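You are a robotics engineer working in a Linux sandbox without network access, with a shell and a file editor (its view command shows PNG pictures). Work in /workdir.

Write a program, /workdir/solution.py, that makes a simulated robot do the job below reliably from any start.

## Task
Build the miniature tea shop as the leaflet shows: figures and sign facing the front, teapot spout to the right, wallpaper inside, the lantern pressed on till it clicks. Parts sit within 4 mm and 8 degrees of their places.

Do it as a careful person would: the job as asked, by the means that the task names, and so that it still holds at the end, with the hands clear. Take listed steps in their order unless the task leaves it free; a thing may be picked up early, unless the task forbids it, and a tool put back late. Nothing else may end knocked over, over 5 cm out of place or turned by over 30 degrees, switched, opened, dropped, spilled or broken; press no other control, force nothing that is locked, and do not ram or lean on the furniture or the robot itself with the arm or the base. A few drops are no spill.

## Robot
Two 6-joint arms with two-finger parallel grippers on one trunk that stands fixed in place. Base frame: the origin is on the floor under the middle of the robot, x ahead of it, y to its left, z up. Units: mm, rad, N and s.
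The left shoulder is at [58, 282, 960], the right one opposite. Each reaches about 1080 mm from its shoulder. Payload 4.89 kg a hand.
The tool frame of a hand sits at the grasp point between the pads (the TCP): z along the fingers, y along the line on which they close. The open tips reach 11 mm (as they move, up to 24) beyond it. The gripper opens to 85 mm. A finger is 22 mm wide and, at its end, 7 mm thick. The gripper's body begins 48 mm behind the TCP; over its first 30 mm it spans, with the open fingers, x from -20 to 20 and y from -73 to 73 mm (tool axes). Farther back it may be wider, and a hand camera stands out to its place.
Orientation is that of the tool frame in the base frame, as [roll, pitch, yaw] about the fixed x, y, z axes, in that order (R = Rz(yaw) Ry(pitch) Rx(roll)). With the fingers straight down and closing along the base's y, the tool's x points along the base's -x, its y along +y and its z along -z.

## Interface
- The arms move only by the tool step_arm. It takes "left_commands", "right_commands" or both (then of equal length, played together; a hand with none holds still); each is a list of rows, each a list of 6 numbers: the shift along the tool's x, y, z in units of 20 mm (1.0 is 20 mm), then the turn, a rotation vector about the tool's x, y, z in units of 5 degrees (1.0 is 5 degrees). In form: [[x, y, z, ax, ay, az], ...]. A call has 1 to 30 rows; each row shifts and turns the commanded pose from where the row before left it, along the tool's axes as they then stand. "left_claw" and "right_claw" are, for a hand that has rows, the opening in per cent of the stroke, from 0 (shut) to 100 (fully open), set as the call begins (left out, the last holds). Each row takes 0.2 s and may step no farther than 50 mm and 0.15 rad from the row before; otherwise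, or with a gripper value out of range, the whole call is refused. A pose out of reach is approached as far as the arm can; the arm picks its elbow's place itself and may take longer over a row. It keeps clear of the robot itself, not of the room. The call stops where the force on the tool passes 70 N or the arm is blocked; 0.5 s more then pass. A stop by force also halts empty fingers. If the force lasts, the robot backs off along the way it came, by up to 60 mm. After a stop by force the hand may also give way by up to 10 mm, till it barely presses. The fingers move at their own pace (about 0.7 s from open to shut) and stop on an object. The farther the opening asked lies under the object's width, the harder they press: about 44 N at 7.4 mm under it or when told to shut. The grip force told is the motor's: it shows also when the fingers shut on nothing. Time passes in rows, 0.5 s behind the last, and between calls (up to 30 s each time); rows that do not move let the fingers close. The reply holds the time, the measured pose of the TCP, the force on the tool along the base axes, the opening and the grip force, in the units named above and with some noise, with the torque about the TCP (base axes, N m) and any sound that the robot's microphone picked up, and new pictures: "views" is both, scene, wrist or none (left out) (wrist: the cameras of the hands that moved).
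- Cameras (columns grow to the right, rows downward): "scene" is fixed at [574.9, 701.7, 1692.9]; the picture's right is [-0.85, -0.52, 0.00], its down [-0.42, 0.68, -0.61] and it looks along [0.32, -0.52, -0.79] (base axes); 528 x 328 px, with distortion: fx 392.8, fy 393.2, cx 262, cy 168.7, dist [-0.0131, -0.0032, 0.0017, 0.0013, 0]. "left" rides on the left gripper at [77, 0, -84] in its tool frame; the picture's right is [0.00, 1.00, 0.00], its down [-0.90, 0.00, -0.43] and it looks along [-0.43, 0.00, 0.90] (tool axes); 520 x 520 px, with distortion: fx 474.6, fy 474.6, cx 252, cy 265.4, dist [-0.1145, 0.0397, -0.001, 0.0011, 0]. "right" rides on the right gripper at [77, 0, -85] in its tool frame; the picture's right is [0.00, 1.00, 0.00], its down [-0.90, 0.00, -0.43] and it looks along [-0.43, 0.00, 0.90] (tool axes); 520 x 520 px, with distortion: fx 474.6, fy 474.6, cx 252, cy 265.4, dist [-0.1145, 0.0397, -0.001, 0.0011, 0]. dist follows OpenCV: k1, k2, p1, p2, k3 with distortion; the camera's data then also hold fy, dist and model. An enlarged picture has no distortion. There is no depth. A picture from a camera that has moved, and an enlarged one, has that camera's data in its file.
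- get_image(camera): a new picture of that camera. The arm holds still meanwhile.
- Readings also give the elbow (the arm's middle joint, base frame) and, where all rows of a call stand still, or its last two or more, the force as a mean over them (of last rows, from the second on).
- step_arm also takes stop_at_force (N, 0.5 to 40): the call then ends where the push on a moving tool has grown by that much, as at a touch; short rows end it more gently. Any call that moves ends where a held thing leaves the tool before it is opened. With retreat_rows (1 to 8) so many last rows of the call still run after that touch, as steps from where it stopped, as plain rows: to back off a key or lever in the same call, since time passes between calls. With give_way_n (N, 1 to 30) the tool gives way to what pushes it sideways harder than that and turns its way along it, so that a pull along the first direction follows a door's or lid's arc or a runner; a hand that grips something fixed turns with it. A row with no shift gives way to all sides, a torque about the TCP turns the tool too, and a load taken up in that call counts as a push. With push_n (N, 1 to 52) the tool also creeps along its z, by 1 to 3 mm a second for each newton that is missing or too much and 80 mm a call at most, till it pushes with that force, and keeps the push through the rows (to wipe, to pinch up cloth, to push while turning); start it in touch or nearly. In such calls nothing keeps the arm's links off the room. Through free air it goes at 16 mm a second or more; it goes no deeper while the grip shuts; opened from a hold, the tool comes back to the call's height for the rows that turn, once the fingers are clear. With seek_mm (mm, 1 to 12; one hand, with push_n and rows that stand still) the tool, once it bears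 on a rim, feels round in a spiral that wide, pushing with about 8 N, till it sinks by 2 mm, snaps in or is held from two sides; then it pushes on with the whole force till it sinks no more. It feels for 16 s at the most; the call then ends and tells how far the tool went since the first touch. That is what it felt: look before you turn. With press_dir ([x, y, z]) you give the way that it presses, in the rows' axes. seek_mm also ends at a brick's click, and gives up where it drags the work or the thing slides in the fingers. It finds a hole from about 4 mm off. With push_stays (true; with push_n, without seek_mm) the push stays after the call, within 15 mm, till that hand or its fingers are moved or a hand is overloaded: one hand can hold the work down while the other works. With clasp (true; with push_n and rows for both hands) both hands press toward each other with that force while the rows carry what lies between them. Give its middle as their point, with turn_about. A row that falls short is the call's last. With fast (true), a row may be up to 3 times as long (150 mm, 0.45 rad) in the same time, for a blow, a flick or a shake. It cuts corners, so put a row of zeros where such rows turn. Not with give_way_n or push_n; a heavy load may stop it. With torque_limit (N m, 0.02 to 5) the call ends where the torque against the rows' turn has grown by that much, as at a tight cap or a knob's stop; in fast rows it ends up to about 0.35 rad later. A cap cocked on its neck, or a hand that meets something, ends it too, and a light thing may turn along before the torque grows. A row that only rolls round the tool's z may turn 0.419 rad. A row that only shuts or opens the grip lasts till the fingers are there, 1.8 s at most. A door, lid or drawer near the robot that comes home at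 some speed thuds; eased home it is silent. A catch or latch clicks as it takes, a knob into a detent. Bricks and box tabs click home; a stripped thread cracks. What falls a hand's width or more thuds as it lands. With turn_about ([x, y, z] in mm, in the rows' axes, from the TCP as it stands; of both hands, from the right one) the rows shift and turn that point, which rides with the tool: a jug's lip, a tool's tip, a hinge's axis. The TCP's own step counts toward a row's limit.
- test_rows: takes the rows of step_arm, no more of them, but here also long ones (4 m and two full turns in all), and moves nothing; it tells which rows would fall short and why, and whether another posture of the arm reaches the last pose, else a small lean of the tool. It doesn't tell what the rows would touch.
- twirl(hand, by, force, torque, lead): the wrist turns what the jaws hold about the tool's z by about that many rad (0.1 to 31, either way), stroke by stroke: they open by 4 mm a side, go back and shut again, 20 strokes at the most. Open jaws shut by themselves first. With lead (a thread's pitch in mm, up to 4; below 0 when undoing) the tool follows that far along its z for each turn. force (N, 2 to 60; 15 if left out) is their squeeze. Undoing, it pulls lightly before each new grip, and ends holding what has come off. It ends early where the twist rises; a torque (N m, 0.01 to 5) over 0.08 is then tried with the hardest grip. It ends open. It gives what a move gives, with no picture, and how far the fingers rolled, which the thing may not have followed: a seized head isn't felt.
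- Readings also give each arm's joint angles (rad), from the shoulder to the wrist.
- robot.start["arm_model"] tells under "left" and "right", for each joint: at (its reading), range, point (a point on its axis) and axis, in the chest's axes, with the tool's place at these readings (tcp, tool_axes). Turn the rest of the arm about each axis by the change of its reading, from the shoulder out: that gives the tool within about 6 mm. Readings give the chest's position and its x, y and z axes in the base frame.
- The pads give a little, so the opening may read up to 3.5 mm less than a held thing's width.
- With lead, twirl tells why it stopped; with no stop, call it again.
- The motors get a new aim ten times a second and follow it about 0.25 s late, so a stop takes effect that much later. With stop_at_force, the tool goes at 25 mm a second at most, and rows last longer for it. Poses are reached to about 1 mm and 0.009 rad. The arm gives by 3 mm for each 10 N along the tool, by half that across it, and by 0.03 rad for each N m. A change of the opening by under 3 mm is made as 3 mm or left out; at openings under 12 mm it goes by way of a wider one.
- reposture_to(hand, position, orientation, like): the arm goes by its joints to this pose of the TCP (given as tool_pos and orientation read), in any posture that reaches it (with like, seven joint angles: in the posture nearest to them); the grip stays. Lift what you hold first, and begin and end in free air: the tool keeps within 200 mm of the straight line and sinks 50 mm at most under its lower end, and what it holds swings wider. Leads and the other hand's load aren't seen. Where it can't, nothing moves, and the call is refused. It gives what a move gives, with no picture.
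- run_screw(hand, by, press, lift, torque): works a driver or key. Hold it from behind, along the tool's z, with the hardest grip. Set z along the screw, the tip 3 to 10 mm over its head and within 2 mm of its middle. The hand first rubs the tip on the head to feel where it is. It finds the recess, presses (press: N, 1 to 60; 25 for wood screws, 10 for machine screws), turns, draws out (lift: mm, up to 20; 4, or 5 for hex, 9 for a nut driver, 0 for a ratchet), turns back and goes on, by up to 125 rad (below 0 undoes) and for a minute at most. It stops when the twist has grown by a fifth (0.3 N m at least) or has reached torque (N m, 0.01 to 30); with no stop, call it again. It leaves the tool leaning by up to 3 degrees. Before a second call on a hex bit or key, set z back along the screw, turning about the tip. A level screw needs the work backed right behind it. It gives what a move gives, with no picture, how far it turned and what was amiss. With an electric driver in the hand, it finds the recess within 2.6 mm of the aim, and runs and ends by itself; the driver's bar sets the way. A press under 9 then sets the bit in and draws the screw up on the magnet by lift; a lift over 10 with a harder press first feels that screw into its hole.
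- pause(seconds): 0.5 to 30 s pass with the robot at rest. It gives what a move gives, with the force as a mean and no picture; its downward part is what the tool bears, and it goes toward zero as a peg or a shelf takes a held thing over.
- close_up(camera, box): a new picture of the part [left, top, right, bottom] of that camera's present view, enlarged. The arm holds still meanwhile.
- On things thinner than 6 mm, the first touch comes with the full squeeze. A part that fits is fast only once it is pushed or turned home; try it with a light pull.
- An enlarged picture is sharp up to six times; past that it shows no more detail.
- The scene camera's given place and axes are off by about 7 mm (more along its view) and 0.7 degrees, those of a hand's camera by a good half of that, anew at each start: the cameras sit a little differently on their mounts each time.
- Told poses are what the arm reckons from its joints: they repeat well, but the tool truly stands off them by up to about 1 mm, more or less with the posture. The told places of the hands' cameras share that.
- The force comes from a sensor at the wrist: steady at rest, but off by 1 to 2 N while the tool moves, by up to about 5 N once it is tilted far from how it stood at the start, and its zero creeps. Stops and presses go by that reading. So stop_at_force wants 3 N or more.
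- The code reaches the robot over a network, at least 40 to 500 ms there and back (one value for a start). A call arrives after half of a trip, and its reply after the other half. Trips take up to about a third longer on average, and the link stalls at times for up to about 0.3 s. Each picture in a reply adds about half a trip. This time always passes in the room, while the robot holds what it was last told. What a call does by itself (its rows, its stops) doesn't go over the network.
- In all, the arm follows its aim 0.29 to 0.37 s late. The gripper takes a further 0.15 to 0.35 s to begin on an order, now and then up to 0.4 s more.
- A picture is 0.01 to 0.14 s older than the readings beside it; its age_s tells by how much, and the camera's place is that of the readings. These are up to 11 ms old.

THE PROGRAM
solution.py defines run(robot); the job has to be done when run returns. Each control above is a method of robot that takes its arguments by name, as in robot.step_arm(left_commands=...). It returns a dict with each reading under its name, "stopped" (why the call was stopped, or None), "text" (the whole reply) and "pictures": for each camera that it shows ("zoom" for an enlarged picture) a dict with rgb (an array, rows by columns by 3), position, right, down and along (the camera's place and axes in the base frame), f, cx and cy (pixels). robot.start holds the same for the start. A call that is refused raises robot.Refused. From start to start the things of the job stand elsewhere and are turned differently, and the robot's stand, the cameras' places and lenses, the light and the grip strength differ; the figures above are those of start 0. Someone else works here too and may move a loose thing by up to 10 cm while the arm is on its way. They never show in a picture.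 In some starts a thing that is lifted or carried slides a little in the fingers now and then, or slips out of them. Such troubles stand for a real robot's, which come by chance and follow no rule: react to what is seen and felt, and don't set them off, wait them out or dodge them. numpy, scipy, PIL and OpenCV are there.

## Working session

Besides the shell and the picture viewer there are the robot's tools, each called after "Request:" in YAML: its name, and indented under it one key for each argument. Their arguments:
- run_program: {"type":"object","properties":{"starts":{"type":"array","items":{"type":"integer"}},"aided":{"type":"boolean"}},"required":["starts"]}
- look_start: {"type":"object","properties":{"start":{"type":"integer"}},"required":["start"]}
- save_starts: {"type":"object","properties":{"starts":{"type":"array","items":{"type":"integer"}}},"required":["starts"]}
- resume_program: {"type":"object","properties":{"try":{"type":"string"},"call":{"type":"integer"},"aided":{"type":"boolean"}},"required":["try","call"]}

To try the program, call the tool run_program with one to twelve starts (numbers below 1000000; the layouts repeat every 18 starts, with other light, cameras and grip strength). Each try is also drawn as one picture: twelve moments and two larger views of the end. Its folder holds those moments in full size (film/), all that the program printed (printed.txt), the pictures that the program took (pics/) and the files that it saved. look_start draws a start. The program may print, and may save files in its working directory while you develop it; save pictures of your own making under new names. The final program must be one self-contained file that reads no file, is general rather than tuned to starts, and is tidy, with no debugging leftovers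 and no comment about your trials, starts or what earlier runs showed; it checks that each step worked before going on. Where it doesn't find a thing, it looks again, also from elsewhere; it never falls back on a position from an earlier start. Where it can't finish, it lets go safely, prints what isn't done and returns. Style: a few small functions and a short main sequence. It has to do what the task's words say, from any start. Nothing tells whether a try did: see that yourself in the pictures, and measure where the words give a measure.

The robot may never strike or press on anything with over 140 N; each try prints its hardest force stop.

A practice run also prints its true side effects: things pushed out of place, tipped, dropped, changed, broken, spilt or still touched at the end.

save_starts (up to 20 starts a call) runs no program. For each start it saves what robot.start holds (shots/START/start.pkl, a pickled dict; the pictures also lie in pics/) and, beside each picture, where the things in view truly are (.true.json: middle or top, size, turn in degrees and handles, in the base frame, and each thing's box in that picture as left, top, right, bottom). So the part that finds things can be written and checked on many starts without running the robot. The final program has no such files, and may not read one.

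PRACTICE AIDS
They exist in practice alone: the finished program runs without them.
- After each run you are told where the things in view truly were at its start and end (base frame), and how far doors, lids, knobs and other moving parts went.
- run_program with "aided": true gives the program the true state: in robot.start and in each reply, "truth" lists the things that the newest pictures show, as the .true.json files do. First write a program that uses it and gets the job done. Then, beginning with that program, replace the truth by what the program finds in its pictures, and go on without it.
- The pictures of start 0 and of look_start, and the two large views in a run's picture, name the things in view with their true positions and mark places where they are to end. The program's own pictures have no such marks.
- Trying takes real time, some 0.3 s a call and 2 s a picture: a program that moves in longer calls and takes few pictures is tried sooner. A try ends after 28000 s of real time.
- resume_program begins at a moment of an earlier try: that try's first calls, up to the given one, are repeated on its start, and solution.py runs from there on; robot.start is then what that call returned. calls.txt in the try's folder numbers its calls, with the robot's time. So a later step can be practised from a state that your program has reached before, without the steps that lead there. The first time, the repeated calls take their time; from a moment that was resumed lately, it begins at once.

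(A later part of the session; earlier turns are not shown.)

Request:
run_program:
  starts: [162,163,164,165,166,167,168,169,170,171,172,173]

```text
start 162: the program ran to its end; ended at 1938 s after 795 calls; force stops 0; side effects: none; picture: runs/030_start162/film.png
truly, at the start (base frame, mm): miniature shop floor middle [908.0, 104.0, 755.0], turned -88.0 degrees; miniature dresser middle [1075.0, -378.0, 776.0], turned -174.0 degrees; miniature counter middle [1048.0, -241.0, 760.0], turned 111.0 degrees; miniature tea urn middle [807.0, -168.0, 767.0], turned 126.0 degrees; miniature teapot middle [817.0, -86.0, 753.0], turned -88.0 degrees; miniature cake middle [880.0, -304.0, 749.0], turned 0.0 degrees; miniature table middle [961.0, -322.0, 758.0], turned 159.0 degrees; miniature stool middle [697.0, 80.0, 753.0], turned 8.0 degrees; miniature stool middle [749.0, -43.0, 753.0], turned 151.0 degrees; miniature plant pot middle [760.0, -108.0, 760.0], turned -93.0 degrees; miniature bush middle [970.0, -137.0, 762.0], turned -139.0 degrees; miniature lamp post middle [780.0, -332.0, 777.0], turned -126.0 degrees; small cat figure middle [692.0, -22.0, 769.0], turned -93.0 degrees; small frog figure middle [722.0, -167.0, 768.0], turned 19.0 degrees; long miniature wall middle [1005.0, 434.0, 813.0], turned -103.0 degrees; short miniature wall middle [963.0, 516.0, 818.0], turned -103.0 degrees
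truly, at the end (base frame, mm): miniature shop floor middle [760.0, 147.0, 755.0], turned -102.0 degrees; miniature dresser middle [829.0, 212.0, 798.0], turned -101.0 degrees; miniature counter middle [765.0, 146.0, 782.0], turned -102.0 degrees; miniature tea urn middle [797.0, 57.0, 789.0], turned 24.0 degrees; miniature teapot middle [773.0, 183.0, 806.0], turned -101.0 degrees; miniature cake middle [758.0, 108.0, 802.0], turned -102.0 degrees; miniature table middle [713.0, 220.0, 780.0], turned -62.0 degrees; miniature stool middle [723.0, 265.0, 775.0], turned -94.0 degrees; miniature stool middle [704.0, 175.0, 775.0], turned 49.0 degrees; miniature plant pot middle [686.0, 109.0, 782.0], turned 166.0 degrees; miniature bush middle [687.0, 108.0, 815.0], turned -40.0 degrees; miniature lamp post middle [675.0, 50.0, 799.0], turned 132.0 degrees; small cat figure middle [811.0, 137.0, 791.0], turned -101.0 degrees; small frog figure middle [723.0, 265.0, 808.0], turned -103.0 degrees; small rabbit figure middle [704.0, 175.0, 815.0], turned -103.0 degrees; long miniature wall middle [840.0, 130.0, 811.0], turned -102.0 degrees

start 163: the program ran to its end; ended at 2009 s after 791 calls; force stops 0; side effects: none; picture: runs/030_start163/film.png
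truly, at the start (base frame, mm): miniature shop floor middle [864.0, -40.0, 755.0], turned -87.0 degrees; miniature dresser middle [978.0, -270.0, 776.0], turned -6.0 degrees; miniature counter middle [789.0, -408.0, 760.0], turned 88.0 degrees; miniature tea urn middle [669.0, -155.0, 767.0], turned 8.0 degrees; miniature teapot middle [830.0, -254.0, 753.0], turned -104.0 degrees; miniature cake middle [730.0, -289.0, 749.0], turned -94.0 degrees; miniature table middle [985.0, -381.0, 758.0], turned 101.0 degrees; miniature stool middle [903.0, -330.0, 753.0], turned -38.0 degrees; miniature stool middle [883.0, -530.0, 753.0], turned -144.0 degrees; miniature plant pot middle [765.0, -228.0, 760.0], turned 98.0 degrees; miniature bush middle [717.0, 52.0, 762.0], turned 6.0 degrees; miniature lamp post middle [914.0, -221.0, 777.0], turned 27.0 degrees; small cat figure middle [664.0, -228.0, 769.0], turned -72.0 degrees; small frog figure middle [668.0, -296.0, 768.0], turned -100.0 degrees; small rabbit figure middle [673.0, -411.0, 775.0], turned -68.0 degrees; long miniature wall middle [1029.0, 269.0, 813.0], turned -86.0 degrees
truly, at the end (base frame, mm): miniature shop floor middle [754.0, -42.0, 755.0], turned -87.0 degrees; miniature counter middle [759.0, -41.0, 782.0], turned -87.0 degrees; miniature tea urn middle [813.0, -118.0, 789.0], turned -78.0 degrees; miniature teapot middle [757.0, -3.0, 806.0], turned -87.0 degrees; miniature cake middle [761.0, -79.0, 802.0], turned 180.0 degrees; miniature table middle [690.0, 16.0, 780.0], turned -131.0 degrees; miniature stool middle [687.0, 63.0, 775.0], turned -125.0 degrees; miniature stool middle [692.0, -29.0, 775.0], turned 130.0 degrees; miniature plant pot middle [692.0, -97.0, 782.0],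 turned 12.0 degrees; miniature bush middle [692.0, -98.0, 815.0], turned -75.0 degrees; miniature lamp post middle [696.0, -157.0, 799.0], turned -59.0 degrees; small cat figure middle [806.0, -39.0, 791.0], turned -87.0 degrees; small frog figure middle [688.0, 63.0, 808.0], turned -89.0 degrees; small rabbit figure middle [693.0, -29.0, 815.0], turned -87.0 degrees; long miniature wall middle [835.0, -37.0, 811.0], turned -87.0 degrees; short miniature wall middle [788.0, 87.0, 816.0], turned 3.0 degrees
Mishap: the rack did not come along.

start 164: the program ran to its end; ended at 2076 s after 738 calls; force stops 0; side effects: none; picture: runs/030_start164/film.png
truly, at the start (base frame, mm): miniature shop floor middle [820.0, 47.0, 755.0], turned -30.0 degrees; miniature dresser middle [664.0, -407.0, 776.0], turned 6.0 degrees; miniature counter middle [995.0, -298.0, 760.0], turned 78.0 degrees; miniature tea urn middle [903.0, -366.0, 767.0], turned 113.0 degrees; miniature teapot middle [926.0, -166.0, 753.0], turned -65.0 degrees; miniature cake middle [827.0, -453.0, 749.0], turned -62.0 degrees; miniature table middle [857.0, -157.0, 758.0], turned -60.0 degrees; miniature stool middle [818.0, -312.0, 753.0], turned -89.0 degrees; miniature stool middle [836.0, -239.0, 753.0], turned -71.0 degrees; miniature plant pot middle [756.0, -203.0, 760.0], turned -114.0 degrees; miniature bush middle [919.0, -296.0, 762.0], turned 67.0 degrees; miniature lamp post middle [758.0, -421.0, 777.0], turned 115.0 degrees; small cat figure middle [658.0, -149.0, 769.0], turned 58.0 degrees; small frog figure middle [674.0, -264.0, 768.0], turned -92.0 degrees; small rabbit figure middle [676.0, -345.0, 775.0], turned -133.0 degrees; long miniature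 wall middle [984.0, 417.0, 813.0], turned -80.0 degrees
truly, at the end (base frame, mm): miniature shop floor middle [792.0, 92.0, 755.0], turned -2.0 degrees; miniature dresser middle [716.0, 150.0, 798.0], turned -2.0 degrees; miniature counter middle [791.0, 98.0, 782.0], turned -2.0 degrees; miniature tea urn middle [874.0, 144.0, 789.0], turned -103.0 degrees; miniature teapot middle [754.0, 99.0, 806.0], turned -2.0 degrees; miniature cake middle [829.0, 96.0, 802.0], turned 121.0 degrees; miniature table middle [728.0, 35.0, 780.0], turned -61.0 degrees; miniature stool middle [682.0, 36.0, 775.0], turned -91.0 degrees; miniature plant pot middle [841.0, 26.0, 782.0], turned 25.0 degrees; miniature bush middle [842.0, 26.0, 815.0], turned 129.0 degrees; miniature lamp post middle [901.0, 24.0, 799.0], turned -69.0 degrees; small cat figure middle [794.0, 144.0, 791.0], turned -1.0 degrees; small frog figure middle [682.0, 36.0, 808.0], turned -3.0 degrees; small rabbit figure middle [774.0, 33.0, 815.0], turned -3.0 degrees; long miniature wall middle [794.0, 174.0, 811.0], turned -2.0 degrees; short miniature wall middle [667.0, 138.0, 816.0], turned 88.0 degrees

start 165: the program ran to its end; ended at 2292 s after 816 calls; force stops 0; side effects: none; picture: runs/030_start165/film.png
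truly, at the start (base frame, mm): miniature shop floor middle [897.0, 149.0, 755.0], turned -91.0 degrees; miniature dresser middle [1085.0, -312.0, 776.0], turned -65.0 degrees; miniature counter middle [808.0, -151.0, 760.0], turned -119.0 degrees; miniature tea urn middle [700.0, 90.0, 767.0], turned -45.0 degrees; miniature teapot middle [875.0, -49.0, 753.0], turned -79.0 degrees; miniature cake middle [968.0, -187.0, 749.0], turned 153.0 degrees; miniature table middle [965.0, -77.0, 758.0], turned 126.0 degrees; miniature stool middle [671.0, 155.0, 753.0], turned 160.0 degrees; miniature stool middle [760.0, 114.0, 753.0], turned -140.0 degrees; miniature plant pot middle [821.0, -37.0, 760.0], turned -5.0 degrees; miniature bush middle [678.0, 29.0, 762.0], turned -93.0 degrees; miniature lamp post middle [936.0, -327.0, 777.0], turned -9.0 degrees; small cat figure middle [671.0, -47.0, 769.0], turned -55.0 degrees; small frog figure middle [674.0, -148.0, 768.0], turned -88.0 degrees; small rabbit figure middle [759.0, -309.0, 775.0], turned -119.0 degrees; long miniature wall middle [986.0, 473.0, 813.0], turned -92.0 degrees
truly, at the end (base frame, mm): miniature shop floor middle [899.0, 168.0, 755.0], turned -85.0 degrees; miniature dresser middle [947.0, 251.0, 798.0], turned -84.0 degrees; miniature counter middle [905.0, 169.0, 782.0], turned 95.0 degrees; miniature tea urn middle [960.0, 93.0, 789.0], turned -95.0 degrees; miniature teapot middle [902.0, 207.0, 806.0], turned -83.0 degrees; miniature cake middle [908.0, 131.0, 802.0], turned -122.0 degrees; miniature table middle [833.0, 225.0, 780.0], turned -164.0 degrees; miniature stool middle [830.0, 271.0, 775.0], turned 74.0 degrees; miniature stool middle [837.0, 180.0, 775.0], turned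 135.0 degrees; miniature plant pot middle [840.0, 111.0, 782.0], turned -90.0 degrees; miniature bush middle [839.0, 111.0, 815.0], turned -178.0 degrees; miniature lamp post middle [844.0, 51.0, 799.0], turned 61.0 degrees; small cat figure middle [951.0, 173.0, 791.0], turned -84.0 degrees; small frog figure middle [830.0, 270.0, 808.0], turned -86.0 degrees; small rabbit figure middle [837.0, 180.0, 815.0], turned -86.0 degrees; long miniature wall middle [986.0, 473.0, 813.0], turned -92.0 degrees
Mishap: the floor is not where it was.
Mishap: there is no grip that brings the long wall to its seat.
Mishap: there is no grip that brings the long wall to its seat.
Mishap: there is no grip that brings the long wall to its seat.
Mishap: there is no grip that brings the long wall to its seat.
Mishap: there is no grip that brings the long wall to its seat.
Mishap: there is no grip that brings the long wall to its seat.
Mishap: there is no grip that brings the long wall to its seat.
Mishap: there is no grip that brings the long wall to its seat.
Stopped: there is no grip that brings the long wall to its seat. Not fitted: awning, long wall, short wall, short wall, sign.

start 166: the program ran to its end; ended at 2024 s after 795 calls; force stops 0; side effects: none; picture: runs/030_start166/film.png
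truly, at the start (base frame, mm): miniature shop floor middle [890.0, 60.0, 755.0], turned -87.0 degrees; miniature dresser middle [796.0, -271.0, 776.0], turned -94.0 degrees; miniature counter middle [1044.0, -175.0, 760.0], turned -98.0 degrees; miniature tea urn middle [725.0, 49.0, 767.0], turned 76.0 degrees; miniature teapot middle [869.0, -145.0, 753.0], turned -8.0 degrees; miniature cake middle [1034.0, 42.0, 749.0], turned -46.0 degrees; miniature table middle [739.0, -20.0, 758.0], turned 124.0 degrees; miniature stool middle [937.0, -154.0, 753.0], turned 16.0 degrees; miniature stool middle [784.0, -386.0, 753.0], turned -39.0 degrees; miniature plant pot middle [750.0, -94.0, 760.0], turned -86.0 degrees; miniature bush middle [659.0, -184.0, 762.0], turned -44.0 degrees; miniature lamp post middle [987.0, -342.0, 777.0], turned -163.0 degrees; small cat figure middle [651.0, -88.0, 769.0], turned 3.0 degrees; small frog figure middle [805.0, -172.0, 768.0], turned 4.0 degrees; small rabbit figure middle [694.0, -287.0, 775.0], turned -113.0 degrees; long miniature wall middle [979.0, 402.0, 813.0], turned -101.0 degrees
truly, at the end (base frame, mm): miniature shop floor middle [746.0, 86.0, 755.0], turned -86.0 degrees; miniature counter middle [752.0, 87.0, 782.0], turned 94.0 degrees; miniature teapot middle [750.0, 125.0, 806.0], turned -86.0 degrees; miniature cake middle [754.0, 49.0, 802.0], turned -157.0 degrees; miniature table middle [682.0, 144.0, 780.0], turned 38.0 degrees; miniature stool middle [679.0, 190.0, 775.0], turned 150.0 degrees; miniature stool middle [685.0, 98.0, 775.0], turned -126.0 degrees; miniature plant pot middle [685.0, 30.0, 782.0], turned -172.0 degrees; miniature bush middle [686.0, 30.0, 815.0], turned -130.0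 degrees; miniature lamp post middle [689.0, -30.0, 799.0], turned -77.0 degrees; small frog figure middle [679.0, 190.0, 808.0], turned -87.0 degrees; small rabbit figure middle [685.0, 98.0, 815.0], turned -87.0 degrees; long miniature wall middle [827.0, 92.0, 811.0], turned -86.0 degrees; short miniature wall middle [779.0, 215.0, 816.0], turned 4.0 degrees; short miniature wall middle [796.0, -37.0, 816.0], turned -176.0 degrees; striped awning middle [788.0, 89.0, 879.0], turned 94.0 degrees
Mishap: the fingers did not close on the floor.

start 167: the program ran to its end; ended at 2013 s after 830 calls; force stops 0; side effects: none; picture: runs/030_start167/film.png
truly, at the start (base frame, mm): miniature shop floor middle [919.0, 31.0, 755.0], turned -90.0 degrees; miniature dresser middle [988.0, -189.0, 776.0], turned 27.0 degrees; miniature counter middle [691.0, -52.0, 760.0], turned 155.0 degrees; miniature tea urn middle [876.0, -477.0, 767.0], turned -15.0 degrees; miniature teapot middle [884.0, -171.0, 753.0], turned 8.0 degrees; miniature cake middle [793.0, -108.0, 749.0], turned -90.0 degrees; miniature table middle [754.0, 122.0, 758.0], turned -38.0 degrees; miniature stool middle [776.0, -198.0, 753.0], turned 170.0 degrees; miniature stool middle [940.0, -243.0, 753.0], turned 101.0 degrees; miniature plant pot middle [825.0, -200.0, 760.0], turned -85.0 degrees; miniature bush middle [938.0, -300.0, 762.0], turned -14.0 degrees; miniature lamp post middle [721.0, -353.0, 777.0], turned 121.0 degrees; small cat figure middle [671.0, -144.0, 769.0], turned 164.0 degrees; small frog figure middle [663.0, -207.0, 768.0], turned 128.0 degrees; small rabbit figure middle [652.0, -297.0, 775.0], turned -89.0 degrees; long miniature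 wall middle [969.0, 406.0, 813.0], turned -78.0 degrees
truly, at the end (base frame, mm): miniature shop floor middle [739.0, 46.0, 755.0], turned -90.0 degrees; miniature counter middle [745.0, 46.0, 782.0], turned -89.0 degrees; miniature teapot middle [744.0, 84.0, 806.0], turned -89.0 degrees; miniature cake middle [746.0, 8.0, 802.0], turned -179.0 degrees; miniature table middle [678.0, 107.0, 780.0], turned -128.0 degrees; miniature stool middle [677.0, 154.0, 775.0], turned 81.0 degrees; miniature stool middle [679.0, 61.0, 775.0], turned -103.0 degrees; miniature plant pot middle [675.0, -7.0, 782.0], turned -174.0 degrees; miniature bush middle [675.0, -6.0, 815.0], turned -103.0 degrees; miniature lamp post middle [675.0, -67.0, 799.0], turned 32.0 degrees; small frog figure middle [678.0, 153.0, 808.0], turned -91.0 degrees; small rabbit figure middle [679.0, 61.0, 815.0], turned -90.0 degrees; long miniature wall middle [821.0, 46.0, 811.0], turned -90.0 degrees; short miniature wall middle [780.0, 172.0, 816.0], turned 0.0 degrees; short miniature wall middle [781.0, -80.0, 816.0], turned -179.0 degrees; striped awning middle [781.0, 47.0, 879.0], turned 90.0 degrees

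start 168: the program ran to its end; ended at 2046 s after 810 calls; force stops 0; side effects: none; picture: runs/030_start168/film.png
truly, at the start (base frame, mm): miniature shop floor middle [856.0, 49.0, 755.0], turned -156.0 degrees; miniature dresser middle [802.0, -354.0, 776.0], turned -93.0 degrees; miniature counter middle [1017.0, -221.0, 760.0], turned 109.0 degrees; miniature tea urn middle [846.0, -133.0, 767.0], turned -97.0 degrees; miniature teapot middle [932.0, -228.0, 753.0], turned -74.0 degrees; miniature cake middle [720.0, -439.0, 749.0], turned -146.0 degrees; miniature table middle [936.0, -319.0, 758.0], turned -78.0 degrees; miniature stool middle [835.0, -212.0, 753.0], turned 156.0 degrees; miniature stool middle [881.0, -350.0, 753.0], turned 174.0 degrees; miniature bush middle [663.0, -363.0, 762.0], turned -85.0 degrees; miniature lamp post middle [1025.0, -319.0, 777.0], turned -37.0 degrees; small cat figure middle [661.0, -139.0, 769.0], turned -89.0 degrees; small frog figure middle [678.0, -258.0, 768.0], turned -75.0 degrees; small rabbit figure middle [776.0, -228.0, 775.0], turned -72.0 degrees; long miniature wall middle [1048.0, 400.0, 813.0], turned -70.0 degrees; short miniature wall middle [968.0, 446.0, 818.0], turned -70.0 degrees
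truly, at the end (base frame, mm): miniature shop floor middle [797.0, 63.0, 755.0], turned -169.0 degrees; miniature dresser middle [884.0, 24.0, 798.0], turned -169.0 degrees; miniature counter middle [798.0, 57.0, 782.0], turned -168.0 degrees; miniature tea urn middle [729.0, -6.0, 789.0], turned 124.0 degrees; miniature teapot middle [836.0, 64.0, 806.0], turned -169.0 degrees; miniature cake middle [761.0, 49.0, 802.0], turned 45.0 degrees; miniature table middle [846.0, 133.0, 780.0], turned 52.0 degrees; miniature stool middle [801.0, 125.0, 775.0], turned -13.0 degrees; miniature stool middle [892.0, 142.0, 775.0], turned -29.0 degrees; miniature plant pot middle [733.0, 116.0, 782.0], turned 97.0 degrees; miniature bush middle [733.0, 116.0, 815.0], turned 106.0 degrees; miniature lamp post middle [675.0, 104.0, 799.0], turned -41.0 degrees; small cat figure middle [807.0, 12.0, 791.0], turned -166.0 degrees; small frog figure middle [892.0, 142.0, 808.0], turned -171.0 degrees; small rabbit figure middle [801.0, 125.0, 815.0], turned -170.0 degrees; long miniature wall middle [813.0, -18.0, 811.0], turned -169.0 degrees

start 169: the program ran to its end; ended at 2060 s after 732 calls; force stops 0; side effects: none; picture: runs/030_start169/film.png
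truly, at the start (base frame, mm): miniature shop floor middle [907.0, 91.0, 755.0], turned -88.0 degrees; miniature dresser middle [820.0, -223.0, 776.0], turned -95.0 degrees; miniature counter middle [992.0, -269.0, 760.0], turned 63.0 degrees; miniature tea urn middle [705.0, 128.0, 767.0], turned -78.0 degrees; miniature teapot middle [882.0, -231.0, 753.0], turned -90.0 degrees; miniature cake middle [957.0, -136.0, 749.0], turned 139.0 degrees; miniature table middle [872.0, -99.0, 758.0], turned 30.0 degrees; miniature stool middle [661.0, -388.0, 753.0], turned 83.0 degrees; miniature stool middle [785.0, -308.0, 753.0], turned -58.0 degrees; miniature plant pot middle [699.0, -23.0, 760.0], turned -131.0 degrees; miniature bush middle [758.0, 21.0, 762.0], turned 13.0 degrees; miniature lamp post middle [810.0, -410.0, 777.0], turned -147.0 degrees; small cat figure middle [668.0, -150.0, 769.0], turned -70.0 degrees; small frog figure middle [797.0, -131.0, 768.0], turned -75.0 degrees; small rabbit figure middle [663.0, -312.0, 775.0], turned -11.0 degrees; long miniature wall middle [935.0, 400.0, 813.0], turned -90.0 degrees
truly, at the end (base frame, mm): miniature shop floor middle [740.0, 75.0, 755.0], turned -88.0 degrees; miniature dresser middle [792.0, 154.0, 798.0], turned -89.0 degrees; miniature counter middle [746.0, 75.0, 782.0], turned 92.0 degrees; miniature tea urn middle [796.0, -4.0, 789.0], turned -165.0 degrees; miniature teapot middle [744.0, 112.0, 806.0], turned -88.0 degrees; miniature cake middle [747.0, 37.0, 802.0], turned -155.0 degrees; miniature table middle [678.0, 135.0, 780.0], turned -58.0 degrees; miniature stool middle [677.0, 180.0, 775.0], turned -6.0 degrees; miniature stool middle [680.0, 89.0, 775.0], turned -146.0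 degrees; miniature plant pot middle [677.0, 21.0, 782.0], turned 139.0 degrees; miniature bush middle [677.0, 21.0, 815.0], turned -75.0 degrees; miniature lamp post middle [679.0, -39.0, 799.0], turned 124.0 degrees; small cat figure middle [792.0, 76.0, 791.0], turned -88.0 degrees; small frog figure middle [677.0, 181.0, 808.0], turned -90.0 degrees; small rabbit figure middle [680.0, 89.0, 815.0], turned -89.0 degrees; long miniature wall middle [822.0, 77.0, 811.0], turned -88.0 degrees

start 170: the program ran to its end; ended at 1859 s after 743 calls; force stops 0; side effects: none; picture: runs/030_start170/film.png
truly, at the start (base frame, mm): miniature shop floor middle [883.0, 47.0, 755.0], turned -88.0 degrees; miniature dresser middle [891.0, -352.0, 776.0], turned -160.0 degrees; miniature counter middle [849.0, -467.0, 760.0], turned -56.0 degrees; miniature tea urn middle [857.0, -161.0, 767.0], turned -23.0 degrees; miniature teapot middle [888.0, -232.0, 753.0], turned -80.0 degrees; miniature cake middle [1023.0, -88.0, 749.0], turned 79.0 degrees; miniature table middle [984.0, -161.0, 758.0], turned 86.0 degrees; miniature stool middle [718.0, -222.0, 753.0], turned -167.0 degrees; miniature stool middle [774.0, -268.0, 753.0], turned -16.0 degrees; miniature plant pot middle [794.0, -183.0, 760.0], turned -9.0 degrees; miniature bush middle [1011.0, -248.0, 762.0], turned 141.0 degrees; miniature lamp post middle [734.0, -27.0, 777.0], turned -98.0 degrees; small cat figure middle [668.0, -104.0, 769.0], turned -76.0 degrees; small frog figure middle [658.0, -189.0, 768.0], turned -116.0 degrees; small rabbit figure middle [756.0, -388.0, 775.0], turned -67.0 degrees; long miniature wall middle [995.0, 374.0, 813.0], turned -95.0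 degrees
truly, at the end (base frame, mm): miniature shop floor middle [740.0, 76.0, 755.0], turned -88.0 degrees; miniature dresser middle [792.0, 156.0, 798.0], turned -88.0 degrees; miniature counter middle [746.0, 76.0, 782.0], turned 92.0 degrees; miniature tea urn middle [797.0, -2.0, 789.0], turned -111.0 degrees; miniature teapot middle [745.0, 114.0, 806.0], turned -88.0 degrees; miniature cake middle [748.0, 38.0, 802.0], turned 136.0 degrees; miniature table middle [678.0, 136.0, 780.0], turned -171.0 degrees; miniature stool middle [680.0, 90.0, 775.0], turned 89.0 degrees; miniature stool middle [676.0, 182.0, 775.0], turned -104.0 degrees; miniature plant pot middle [678.0, 22.0, 782.0], turned -98.0 degrees; miniature bush middle [678.0, 21.0, 815.0], turned -147.0 degrees; miniature lamp post middle [680.0, -38.0, 799.0], turned 173.0 degrees; small cat figure middle [792.0, 77.0, 791.0], turned -88.0 degrees; small frog figure middle [676.0, 182.0, 808.0], turned -90.0 degrees; small rabbit figure middle [680.0, 90.0, 815.0], turned -89.0 degrees; long miniature wall middle [822.0, 79.0, 811.0], turned -88.0 degrees

start 171: the program ran to its end; ended at 2129 s after 833 calls; force stops 0; side effects: none; picture: runs/030_start171/film.png
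truly, at the start (base frame, mm): miniature shop floor middle [889.0, -6.0, 755.0], turned -91.0 degrees; miniature dresser middle [830.0, -489.0, 776.0], turned 76.0 degrees; miniature counter middle [739.0, -524.0, 760.0], turned -79.0 degrees; miniature tea urn middle [674.0, -129.0, 767.0], turned 170.0 degrees; miniature teapot middle [877.0, -269.0, 753.0], turned -81.0 degrees; miniature cake middle [980.0, -302.0, 749.0], turned -17.0 degrees; miniature table middle [733.0, 26.0, 758.0], turned 125.0 degrees; miniature stool middle [904.0, -213.0, 753.0], turned 67.0 degrees; miniature stool middle [743.0, -411.0, 753.0], turned -160.0 degrees; miniature plant pot middle [755.0, -209.0, 760.0], turned -87.0 degrees; miniature bush middle [666.0, -38.0, 762.0], turned -20.0 degrees; miniature lamp post middle [892.0, -344.0, 777.0], turned -158.0 degrees; small cat figure middle [801.0, -305.0, 769.0], turned -79.0 degrees; small frog figure middle [680.0, -306.0, 768.0], turned -79.0 degrees; small rabbit figure middle [665.0, -374.0, 775.0], turned -80.0 degrees; long miniature wall middle [1003.0, 312.0, 813.0], turned -91.0 degrees
truly, at the end (base frame, mm): miniature shop floor middle [760.0, 10.0, 755.0], turned -91.0 degrees; miniature counter middle [766.0, 10.0, 782.0], turned 89.0 degrees; miniature teapot middle [767.0, 48.0, 806.0], turned -91.0 degrees; miniature cake middle [766.0, -27.0, 802.0], turned 108.0 degrees; miniature table middle [701.0, 74.0, 780.0], turned 35.0 degrees; miniature stool middle [700.0, 27.0, 775.0], turned -23.0 degrees; miniature stool middle [702.0, 120.0, 775.0], turned 109.0 degrees; miniature plant pot middle [695.0, -41.0, 782.0], turned -178.0 degrees; miniature bush middle [696.0, -41.0, 815.0], turned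 -109.0 degrees; miniature lamp post middle [694.0, -100.0, 799.0], turned 112.0 degrees; small frog figure middle [702.0, 120.0, 808.0], turned -93.0 degrees; small rabbit figure middle [701.0, 27.0, 815.0], turned -92.0 degrees; long miniature wall middle [842.0, 9.0, 811.0], turned -91.0 degrees; short miniature wall middle [805.0, 136.0, 816.0], turned -1.0 degrees; short miniature wall middle [800.0, -117.0, 816.0], turned 179.0 degrees; striped awning middle [803.0, 10.0, 879.0], turned -91.0 degrees

start 172: the program ran to its end; ended at 2299 s after 862 calls; force stops 0; side effects: none; picture: runs/030_start172/film.png
truly, at the start (base frame, mm): miniature shop floor middle [794.0, 64.0, 755.0], turned -177.0 degrees; miniature dresser middle [761.0, -87.0, 776.0], turned 177.0 degrees; miniature counter middle [895.0, -119.0, 760.0], turned -179.0 degrees; miniature tea urn middle [805.0, -194.0, 767.0], turned 122.0 degrees; miniature teapot middle [875.0, -261.0, 753.0], turned -85.0 degrees; miniature cake middle [805.0, -432.0, 749.0], turned -82.0 degrees; miniature table middle [989.0, -278.0, 758.0], turned 21.0 degrees; miniature stool middle [983.0, -358.0, 753.0], turned 173.0 degrees; miniature stool middle [673.0, -395.0, 753.0], turned 132.0 degrees; miniature plant pot middle [689.0, -95.0, 760.0], turned -121.0 degrees; miniature bush middle [952.0, -195.0, 762.0], turned -113.0 degrees; miniature lamp post middle [819.0, -313.0, 777.0], turned 89.0 degrees; small cat figure middle [682.0, -157.0, 769.0], turned -91.0 degrees; small frog figure middle [708.0, -222.0, 768.0], turned -70.0 degrees; small rabbit figure middle [663.0, -339.0, 775.0], turned -102.0 degrees; long miniature wall middle [1024.0, 376.0, 813.0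], turned -86.0 degrees
truly, at the end (base frame, mm): miniature shop floor middle [794.0, 64.0, 755.0], turned -177.0 degrees; miniature dresser middle [875.0, 12.0, 798.0], turned -177.0 degrees; miniature counter middle [795.0, 58.0, 782.0], turned -176.0 degrees; miniature tea urn middle [717.0, 5.0, 789.0], turned -56.0 degrees; miniature teapot middle [833.0, 59.0, 806.0], turned -176.0 degrees; miniature cake middle [757.0, 56.0, 802.0], turned 102.0 degrees; miniature table middle [853.0, 126.0, 780.0], turned 101.0 degrees; miniature stool middle [807.0, 125.0, 775.0], turned -144.0 degrees; miniature stool middle [899.0, 129.0, 775.0], turned 140.0 degrees; miniature plant pot middle [739.0, 125.0, 782.0], turned 61.0 degrees; miniature bush middle [740.0, 125.0, 815.0], turned -70.0 degrees; miniature lamp post middle [680.0, 122.0, 799.0], turned -95.0 degrees; small cat figure middle [797.0, 12.0, 791.0], turned -177.0 degrees; small frog figure middle [900.0, 130.0, 808.0], turned -180.0 degrees; small rabbit figure middle [807.0, 125.0, 815.0], turned -178.0 degrees; long miniature wall middle [798.0, -18.0, 811.0], turned -177.0 degrees
Mishap: the cat is not where it was.
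Mishap: the teapot does not sit right.

start 173: the program ran to its end; ended at 2085 s after 694 calls; force stops 0; side effects: none; picture: runs/030_start173/film.png
truly, at the start (base frame, mm): miniature shop floor middle [915.0, 126.0, 755.0], turned -91.0 degrees; miniature dresser middle [886.0, -257.0, 776.0], turned 19.0 degrees; miniature counter middle [996.0, -96.0, 760.0], turned 162.0 degrees; miniature tea urn middle [811.0, -228.0, 767.0], turned -90.0 degrees; miniature teapot middle [887.0, -76.0, 753.0], turned 112.0 degrees; miniature cake middle [975.0, -174.0, 749.0], turned -150.0 degrees; miniature table middle [908.0, -170.0, 758.0], turned 6.0 degrees; miniature stool middle [738.0, -257.0, 753.0], turned -95.0 degrees; miniature stool middle [749.0, 60.0, 753.0], turned -87.0 degrees; miniature plant pot middle [663.0, -20.0, 760.0], turned -71.0 degrees; miniature bush middle [1054.0, -208.0, 762.0], turned -67.0 degrees; miniature lamp post middle [815.0, -127.0, 777.0], turned 133.0 degrees; small cat figure middle [670.0, 84.0, 769.0], turned 127.0 degrees; small frog figure middle [655.0, -150.0, 768.0], turned -89.0 degrees; small rabbit figure middle [737.0, -109.0, 775.0], turned -107.0 degrees; long miniature wall middle [902.0, 485.0, 813.0], turned -107.0 degrees
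truly, at the end (base frame, mm): miniature shop floor middle [796.0, 98.0, 755.0], turned -91.0 degrees; miniature dresser middle [852.0, 175.0, 798.0], turned -91.0 degrees; miniature counter middle [801.0, 98.0, 782.0], turned -91.0 degrees; miniature tea urn middle [849.0, 17.0, 789.0], turned 179.0 degrees; miniature teapot middle [801.0, 135.0, 806.0], turned -92.0 degrees; miniature cake middle [801.0, 60.0, 802.0], turned -85.0 degrees; miniature table middle [736.0, 160.0, 780.0], turned 169.0 degrees; miniature stool middle [736.0, 206.0, 775.0], turned 174.0 degrees; miniature stool middle [736.0, 114.0, 775.0], turned -178.0 degrees; miniature plant pot middle [731.0, 47.0, 782.0], turned -162.0 degrees; miniature bush middle [731.0, 47.0, 815.0], turned 2.0 degrees; miniature lamp post middle [731.0, -13.0, 799.0], turned 42.0 degrees; small cat figure middle [847.0, 97.0, 791.0], turned -90.0 degrees; small frog figure middle [736.0, 206.0, 808.0], turned -92.0 degrees; small rabbit figure middle [736.0, 114.0, 815.0], turned -91.0 degrees; long miniature wall middle [877.0, 96.0, 811.0], turned -91.0 degrees
```

```bash
cd /workdir
cp -r src src_c10; ls runs/030_start165 runs/030_start165/film; ls runs/030_start165/pics | wc -l; cat dev/ev.py | head -30; head -3 runs/030_start165/calls.txt
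```

```text
runs/030_start165:
calls.txt
film
film.png
pics
printed.txt
solution.py

runs/030_start165/film:
00_0s.png
01_67s.png
02_119s.png
03_238s.png
04_338s.png
05_537s.png
06_750s.png
07_1044s.png
08_1374s.png
09_1699s.png
10_2004s.png
11_2292s.png
454
from t import *
# ev.py RUN... : last known truth of every part against its seat
for d in sorted(sum([glob.glob(f'/workdir/runs/{p}*') for p in sys.argv[1:]],[])):
    T={}
    for f in sorted(glob.glob(d+'/v*.pkl'))[-12:]:
        tr=load(f)['truth'] or []; ks={}
        for t in tr:
            k=t['name'].replace('miniature ','').replace('small ',''); ks.setdefault(KIND.get(k,k),[]).append(t)
        for k,v in ks.items(): T[k]=v+T.get(k,[]) if k in('stool','short wall') else v
    fl=place(*T['floor'][0]['centre'][:2],762,T['floor'][0]['yaw']); o=[]; w=[0,0,0]
    for st in STEPS:
        at=fl@(AWNING.seat if st.on=='awning' else np.eye(4))@st.seat; p=apply(at,corners_of(st.kind)); m=(p.min(0)+p.max(0))/2
        if st.kind not in T: o.append(st.kind+'?'); continue
        t=min(T[st.kind],key=lambda t:np.linalg.norm(m-t['centre'])); e=np.linalg.norm((m-t['centre'])[:2]); z=t['foot_top_z'][0]-at[2,3]; a=max(abs(wrap(t['yaw']-yaw_of(at),SYMMETRY[st.kind] or 1e-3)),t['tilt'])
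        w=np.maximum(w,[e,abs(z),a])
        if e>2.6 or abs(z)>1.6 or a>4: o.append(f'{st.kind} {e:.1f} z{z:.0f} a{a:.0f}')
    print(d.split('/')[-1],w.round(1),*o,sep='; ')
1 3.2 s step_arm
2 10.1 s step_arm
3 11.0 s step_arm
```

View /workdir/runs/030_start165/film.png

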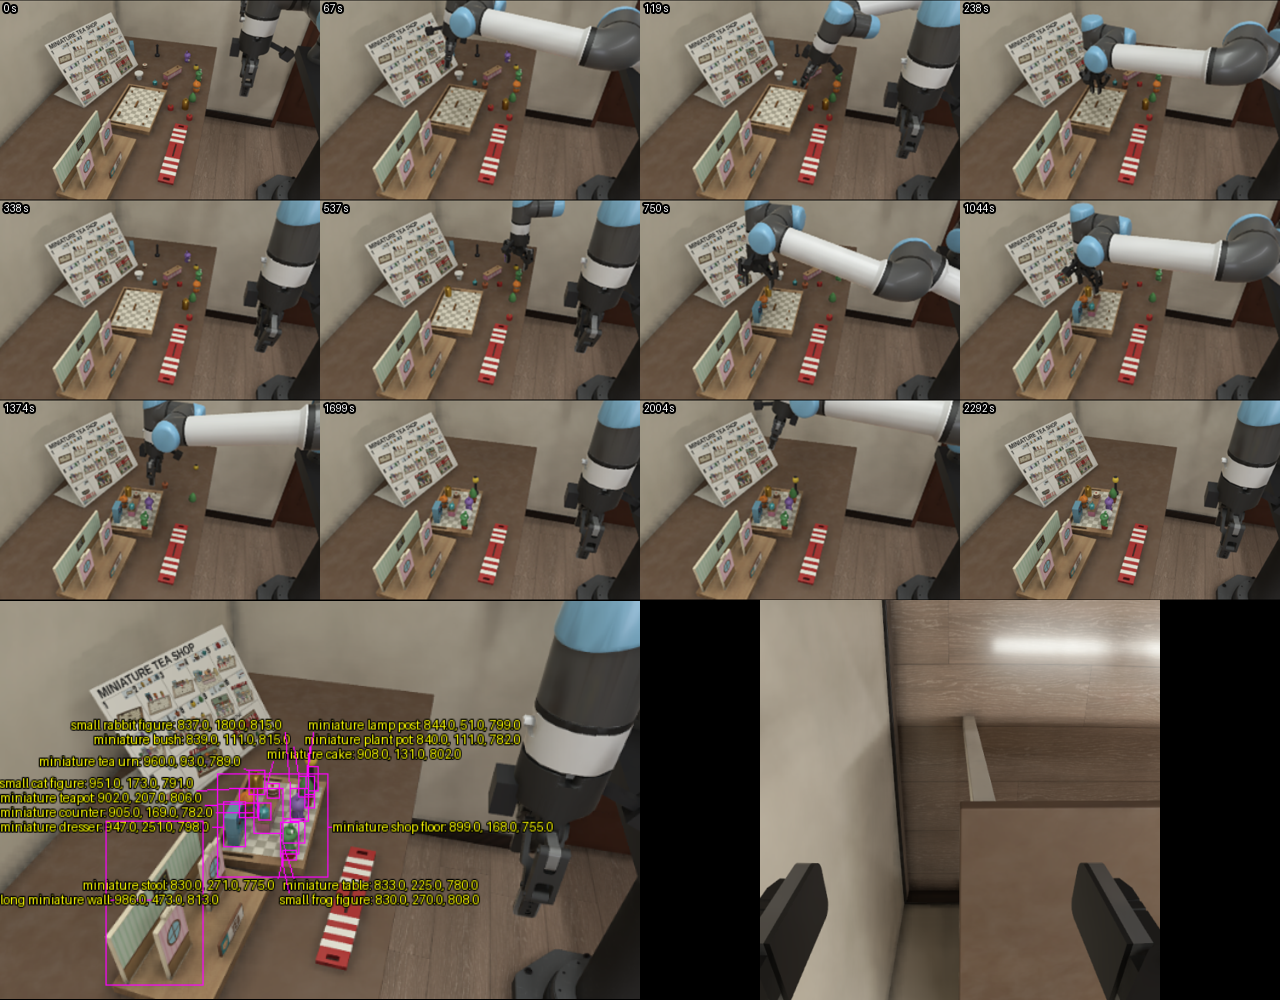

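```bash
cd /workdir/dev; sed -n 1,52p dry.py | cut -c1-220; cat t8.py | head -30 | cut -c1-200; awk '$2>200 && $2<460' ../runs/030_start165/calls.txt | awk '{printf "%s:%s%s ",$1,int($2),($4=="get_image"?"g":"")}'
```

```text
from t import *
import t8
def rand_shop(seed):
    r=np.random.default_rng(seed); s=Workshop(t8.rob)
    def put(t,f,gap):
        for _ in range(3000):
            t.local=f()
            if np.linalg.norm(s.right.base-t.at[:2,3])>1030 and t.kind not in('floor','rack','awning'): continue
            if not any(overlap(outline_of(footprint(t),margin=gap),footprint(o)) for o in s.others(t) if not o.base): return
        raise Trouble('layout')
    put(s.floor,lambda:place(r.uniform(790,925),r.uniform(-45,160),762,-90+r.uniform(-5,5) if r.random()<.5 else r.uniform(-180,180)),0)
    put(s.rack,lambda:place(r.uniform(845,1000),r.uniform(265,515),762,r.uniform(-115,-68)),18)
    for t in s.things[2:]:
        if t.kind=='awning': put(t,lambda:place(r.uniform(660,760),r.uniform(330,540),740,90+r.uniform(-25,25)),20)
    for t in s.things[2:]:
        if not t.known:
            fig=t.kind in('cat','frog','rabbit')
            put(t,lambda:place(r.uniform(645,800 if fig else 1085),r.uniform(-530,130),740,r.uniform(-180,180)),28)
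    s.table=outline_of(*map(footprint,s.things)); return s
def dry(s):
    log=[]
    for a in s.arms: a.swing=max(a.swing,(s.table[:,1]*a.side).max()+225)
    def carry(thing,plan,step=None):
        sup=step and s.support(step); g=Rotation.from_matrix((plan.grip@DOWN)[:3,:3]).as_euler('xyz',degrees=True)
        if not step: log.append('r:'+thing.kind[:4])
        elif step.kind in SUNK or step is AWNING or plan.cost>2.5: log.append(f'{thing.kind[:2]}{plan.arm.name[0].upper()}{-g[1]:.0f}'+(f'c{plan.cost:.1f}' if plan.cost>2.5 else ''))
        if step and step.kind in SUNK:
            o=s.partner(plan.arm); at=raised(plan.goal,step.engage+22); mid=apply(at,corners_of(thing.kind).mean(0)/2); T=Terrain(s.others())
            n=[y for y in(-45,-10,-80) if viewpoint(o,mid,400,near([y*o.side],20),(35,28,42),T) is not None]
            if len(n)<3: log.append(f'aside{n}')
        thing.local,thing.base=(inv(sup.at)@plan.goal if step else plan.goal),sup
    def slide(slab,handle,goal):
        if footprint_shift(slab,goal)<8: return
        lane=swept(slab,goal,10)
        for thing in s.loose():
            if not thing.base and overlap(footprint(thing),lane): carry(thing,s.relay_plan(thing,keep_off=[lane]))
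        if not best_plan(s.arms,handle,goal@inv(slab.at)@handle.at,Terrain(s.others()),Terrain([])): raise Trouble('no grip to draw '+slab.kind)
        log.append(f'{slab.kind}{(goal-slab.at)[:2,3].round().astype(int)}{wrap(yaw_of(goal)-yaw_of(slab.at)):.0f}'); slab.at=goal
    s.carry,s.slide=carry,slide; s.study=lambda t:None; s.survey=s.press_lantern=s.review=lambda *a:None
    s.check_shop=s.take_stock=lambda: 0; s.attempt=lambda f,*a: f(*a); inst=s.install; s.install=lambda st: s.loose(st.kind) and inst(st)
    log.append(f'F{s.floor.at[0,3]:.0f},{s.floor.at[1,3]:.0f},{yaw_of(s.floor.at):.0f}')
    try: build(s)
    except Trouble as e: log.append('!!!! '+str(e))
    return ' '.join(log)
if __name__=='__main__':
    for i in range(int(sys.argv[1]),int(sys.argv[2])):
        t0=time.time()
        try: s=t8.shop_of(i) if i<18 else rand_shop(i)
        except Trouble: continue
        print(i,dry(s),f'{time.time()-t0:.0f}s',flush=True)
from t import *
L=load('/workdir/tmp/lay0.pkl')
rob=NS(start=load('/workdir/shots/0/start.pkl'))
def shop_of(i):
    s=Workshop(rob)
    for k,a in L[i]:
        if k=='long wall': s.rack.at=a@place(0,-60,12)
        elif k!='lantern':
            if k=='awning' and i in(1,6,7,15): a=place(720,400,740,85)
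            [t for t in s.things if t.kind==k and not t.known][0].at=a
    s.things=s.others(); s.table=outline_of(*map(footprint,s.things)); return s
if __name__=='__main__':
  for i in range(18):
    t0=time.time(); s=shop_of(i); g=s.floor_goal(); lane=swept(s.floor,g,10); sh=(g-s.floor.at)[:2,3]; tu=round(wrap(yaw_of(g)-yaw_of(s.floor.at)))
    bl=[t.kind for t in s.loose() if not t.base and overlap(footprint(t),lane)] if sh.any() or tu else []
    s.floor.at=g
    rg=s.rack_goal(); rs=(rg-s.rack.at)[:2,3]
    print(i,sh,tu,s.floor.at[:2,3].round(),round(yaw_of(g)),bl,[round(float(reach_cost(s.left,st.kind,s.floor.at@st.seat,st.rise)),1) for st in LEAFLET[15:19]],'rack',s.rack.at[:2,3].round(),round(yaw
53:200 54:202 55:203 56:205 57:205g 58:207 59:209 60:212 61:216 62:218 63:219 64:221 65:222 66:224 67:224g 68:231 69:238 70:238g 71:239 72:242 73:243 74:244 75:245 76:247 77:254 78:255 79:257 80:258 81:262 82:262g 83:268 84:268g 85:273 86:274g 87:285 88:285g 89:286 90:288 91:290 92:291 93:292 94:294 95:294g 96:296 97:297 98:302 99:305 100:305g 101:306 102:310 103:314 104:316 105:317 106:319 107:320 108:322 109:323 110:325 111:331 112:338 113:338g 114:341 115:341g 116:348 117:349 118:350g 119:354 120:360 121:361g 122:364 123:364g 124:371 125:372 126:373g 127:397 128:398 129:398g 130:402 131:402g 132:407 133:408g 134:413 135:413g 136:432 137:437 138:437g 139:441 140:441g 141:446 142:446g 143:452 144:452g 
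```

```bash
cd /workdir; for d in runs/0[12]*; do [ -f $d/log.txt ] && awk -v d=${d#runs/} '/\] *install/{n++} /INJECTED DROP|left the tool/{exit} /MOVED/{gsub(/ +/," "); sub(/.*MOVED /,""); sub(/\(.*\)/,""); print d,n,$0; exit}' $d/log.txt; done | sed 's/_start/_/'; grep -h -B4 "did not close on the floor" runs/02[789]*/log.txt | sed 's/  */ /g' | cut -c1-200 | head -12
```

```text
019_54 19 floor [ 34.2 -25.8 -0.5 15.4 0. ]
019_56  floor [-37.1 37.8 -0.5 0. 0. ]
026_103  floor [68. -5.8 -0.5 6.2 0. ]
027_108 10 frog [-51.7 73.7 -0.3 -2.7 0. ]
027_109  urn [ 38. -44.7 0. -0. 0. ]
028_130 15 bush [30.6 76.9 0. 0. 0. ]
028_132 16 stool [ 2.3 -9.1 -0.5 -0. 0. ]
028_137  stool [32.4 81.8 -0.5 0. 0. ]
[49|170] seize floor(820.6,46.7,762.0,-30.0) Plan(0.0 left w8 yaw0 tilt0 x-0 ->(790.6,91.7,762.0,-2.0))
[53|218] pic v020 left seize
[53|218] refit floor(819.6,45.6,762.0,-30.3) m0.71 d[-0.3 -1.5 -0.3]
[59|228] ~ left {'left_claw': 0.0} pos [823.6, 50.9, 788.8] F [0.3, 0.1, 0.0] T [0.01, 0.06, -0.01] open 0.0 
[62|233] !! TROUBLE the fingers did not close on the floor
--
[68|258] seize floor(883.1,46.1,762.0,-88.0) Plan(0.1 left w8 yaw180 tilt-12 x-2 ->(743.1,76.1,762.0,-88.0))
[71|273] pic v023 left seize
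[71|273] refit floor(882.9,46.6,762.0,-88.1) m0.69 d[-0.5 -0.2 -0.1]
[77|285] ~ left {'left_claw': 0.0} pos [889.2, 48.3, 790.7] F [0.9, -0.7, -0.8] T [0.07, 0.11, -0.02] open 0.0 
[80|291] !! TROUBLE the fingers did not close on the floor
--
```

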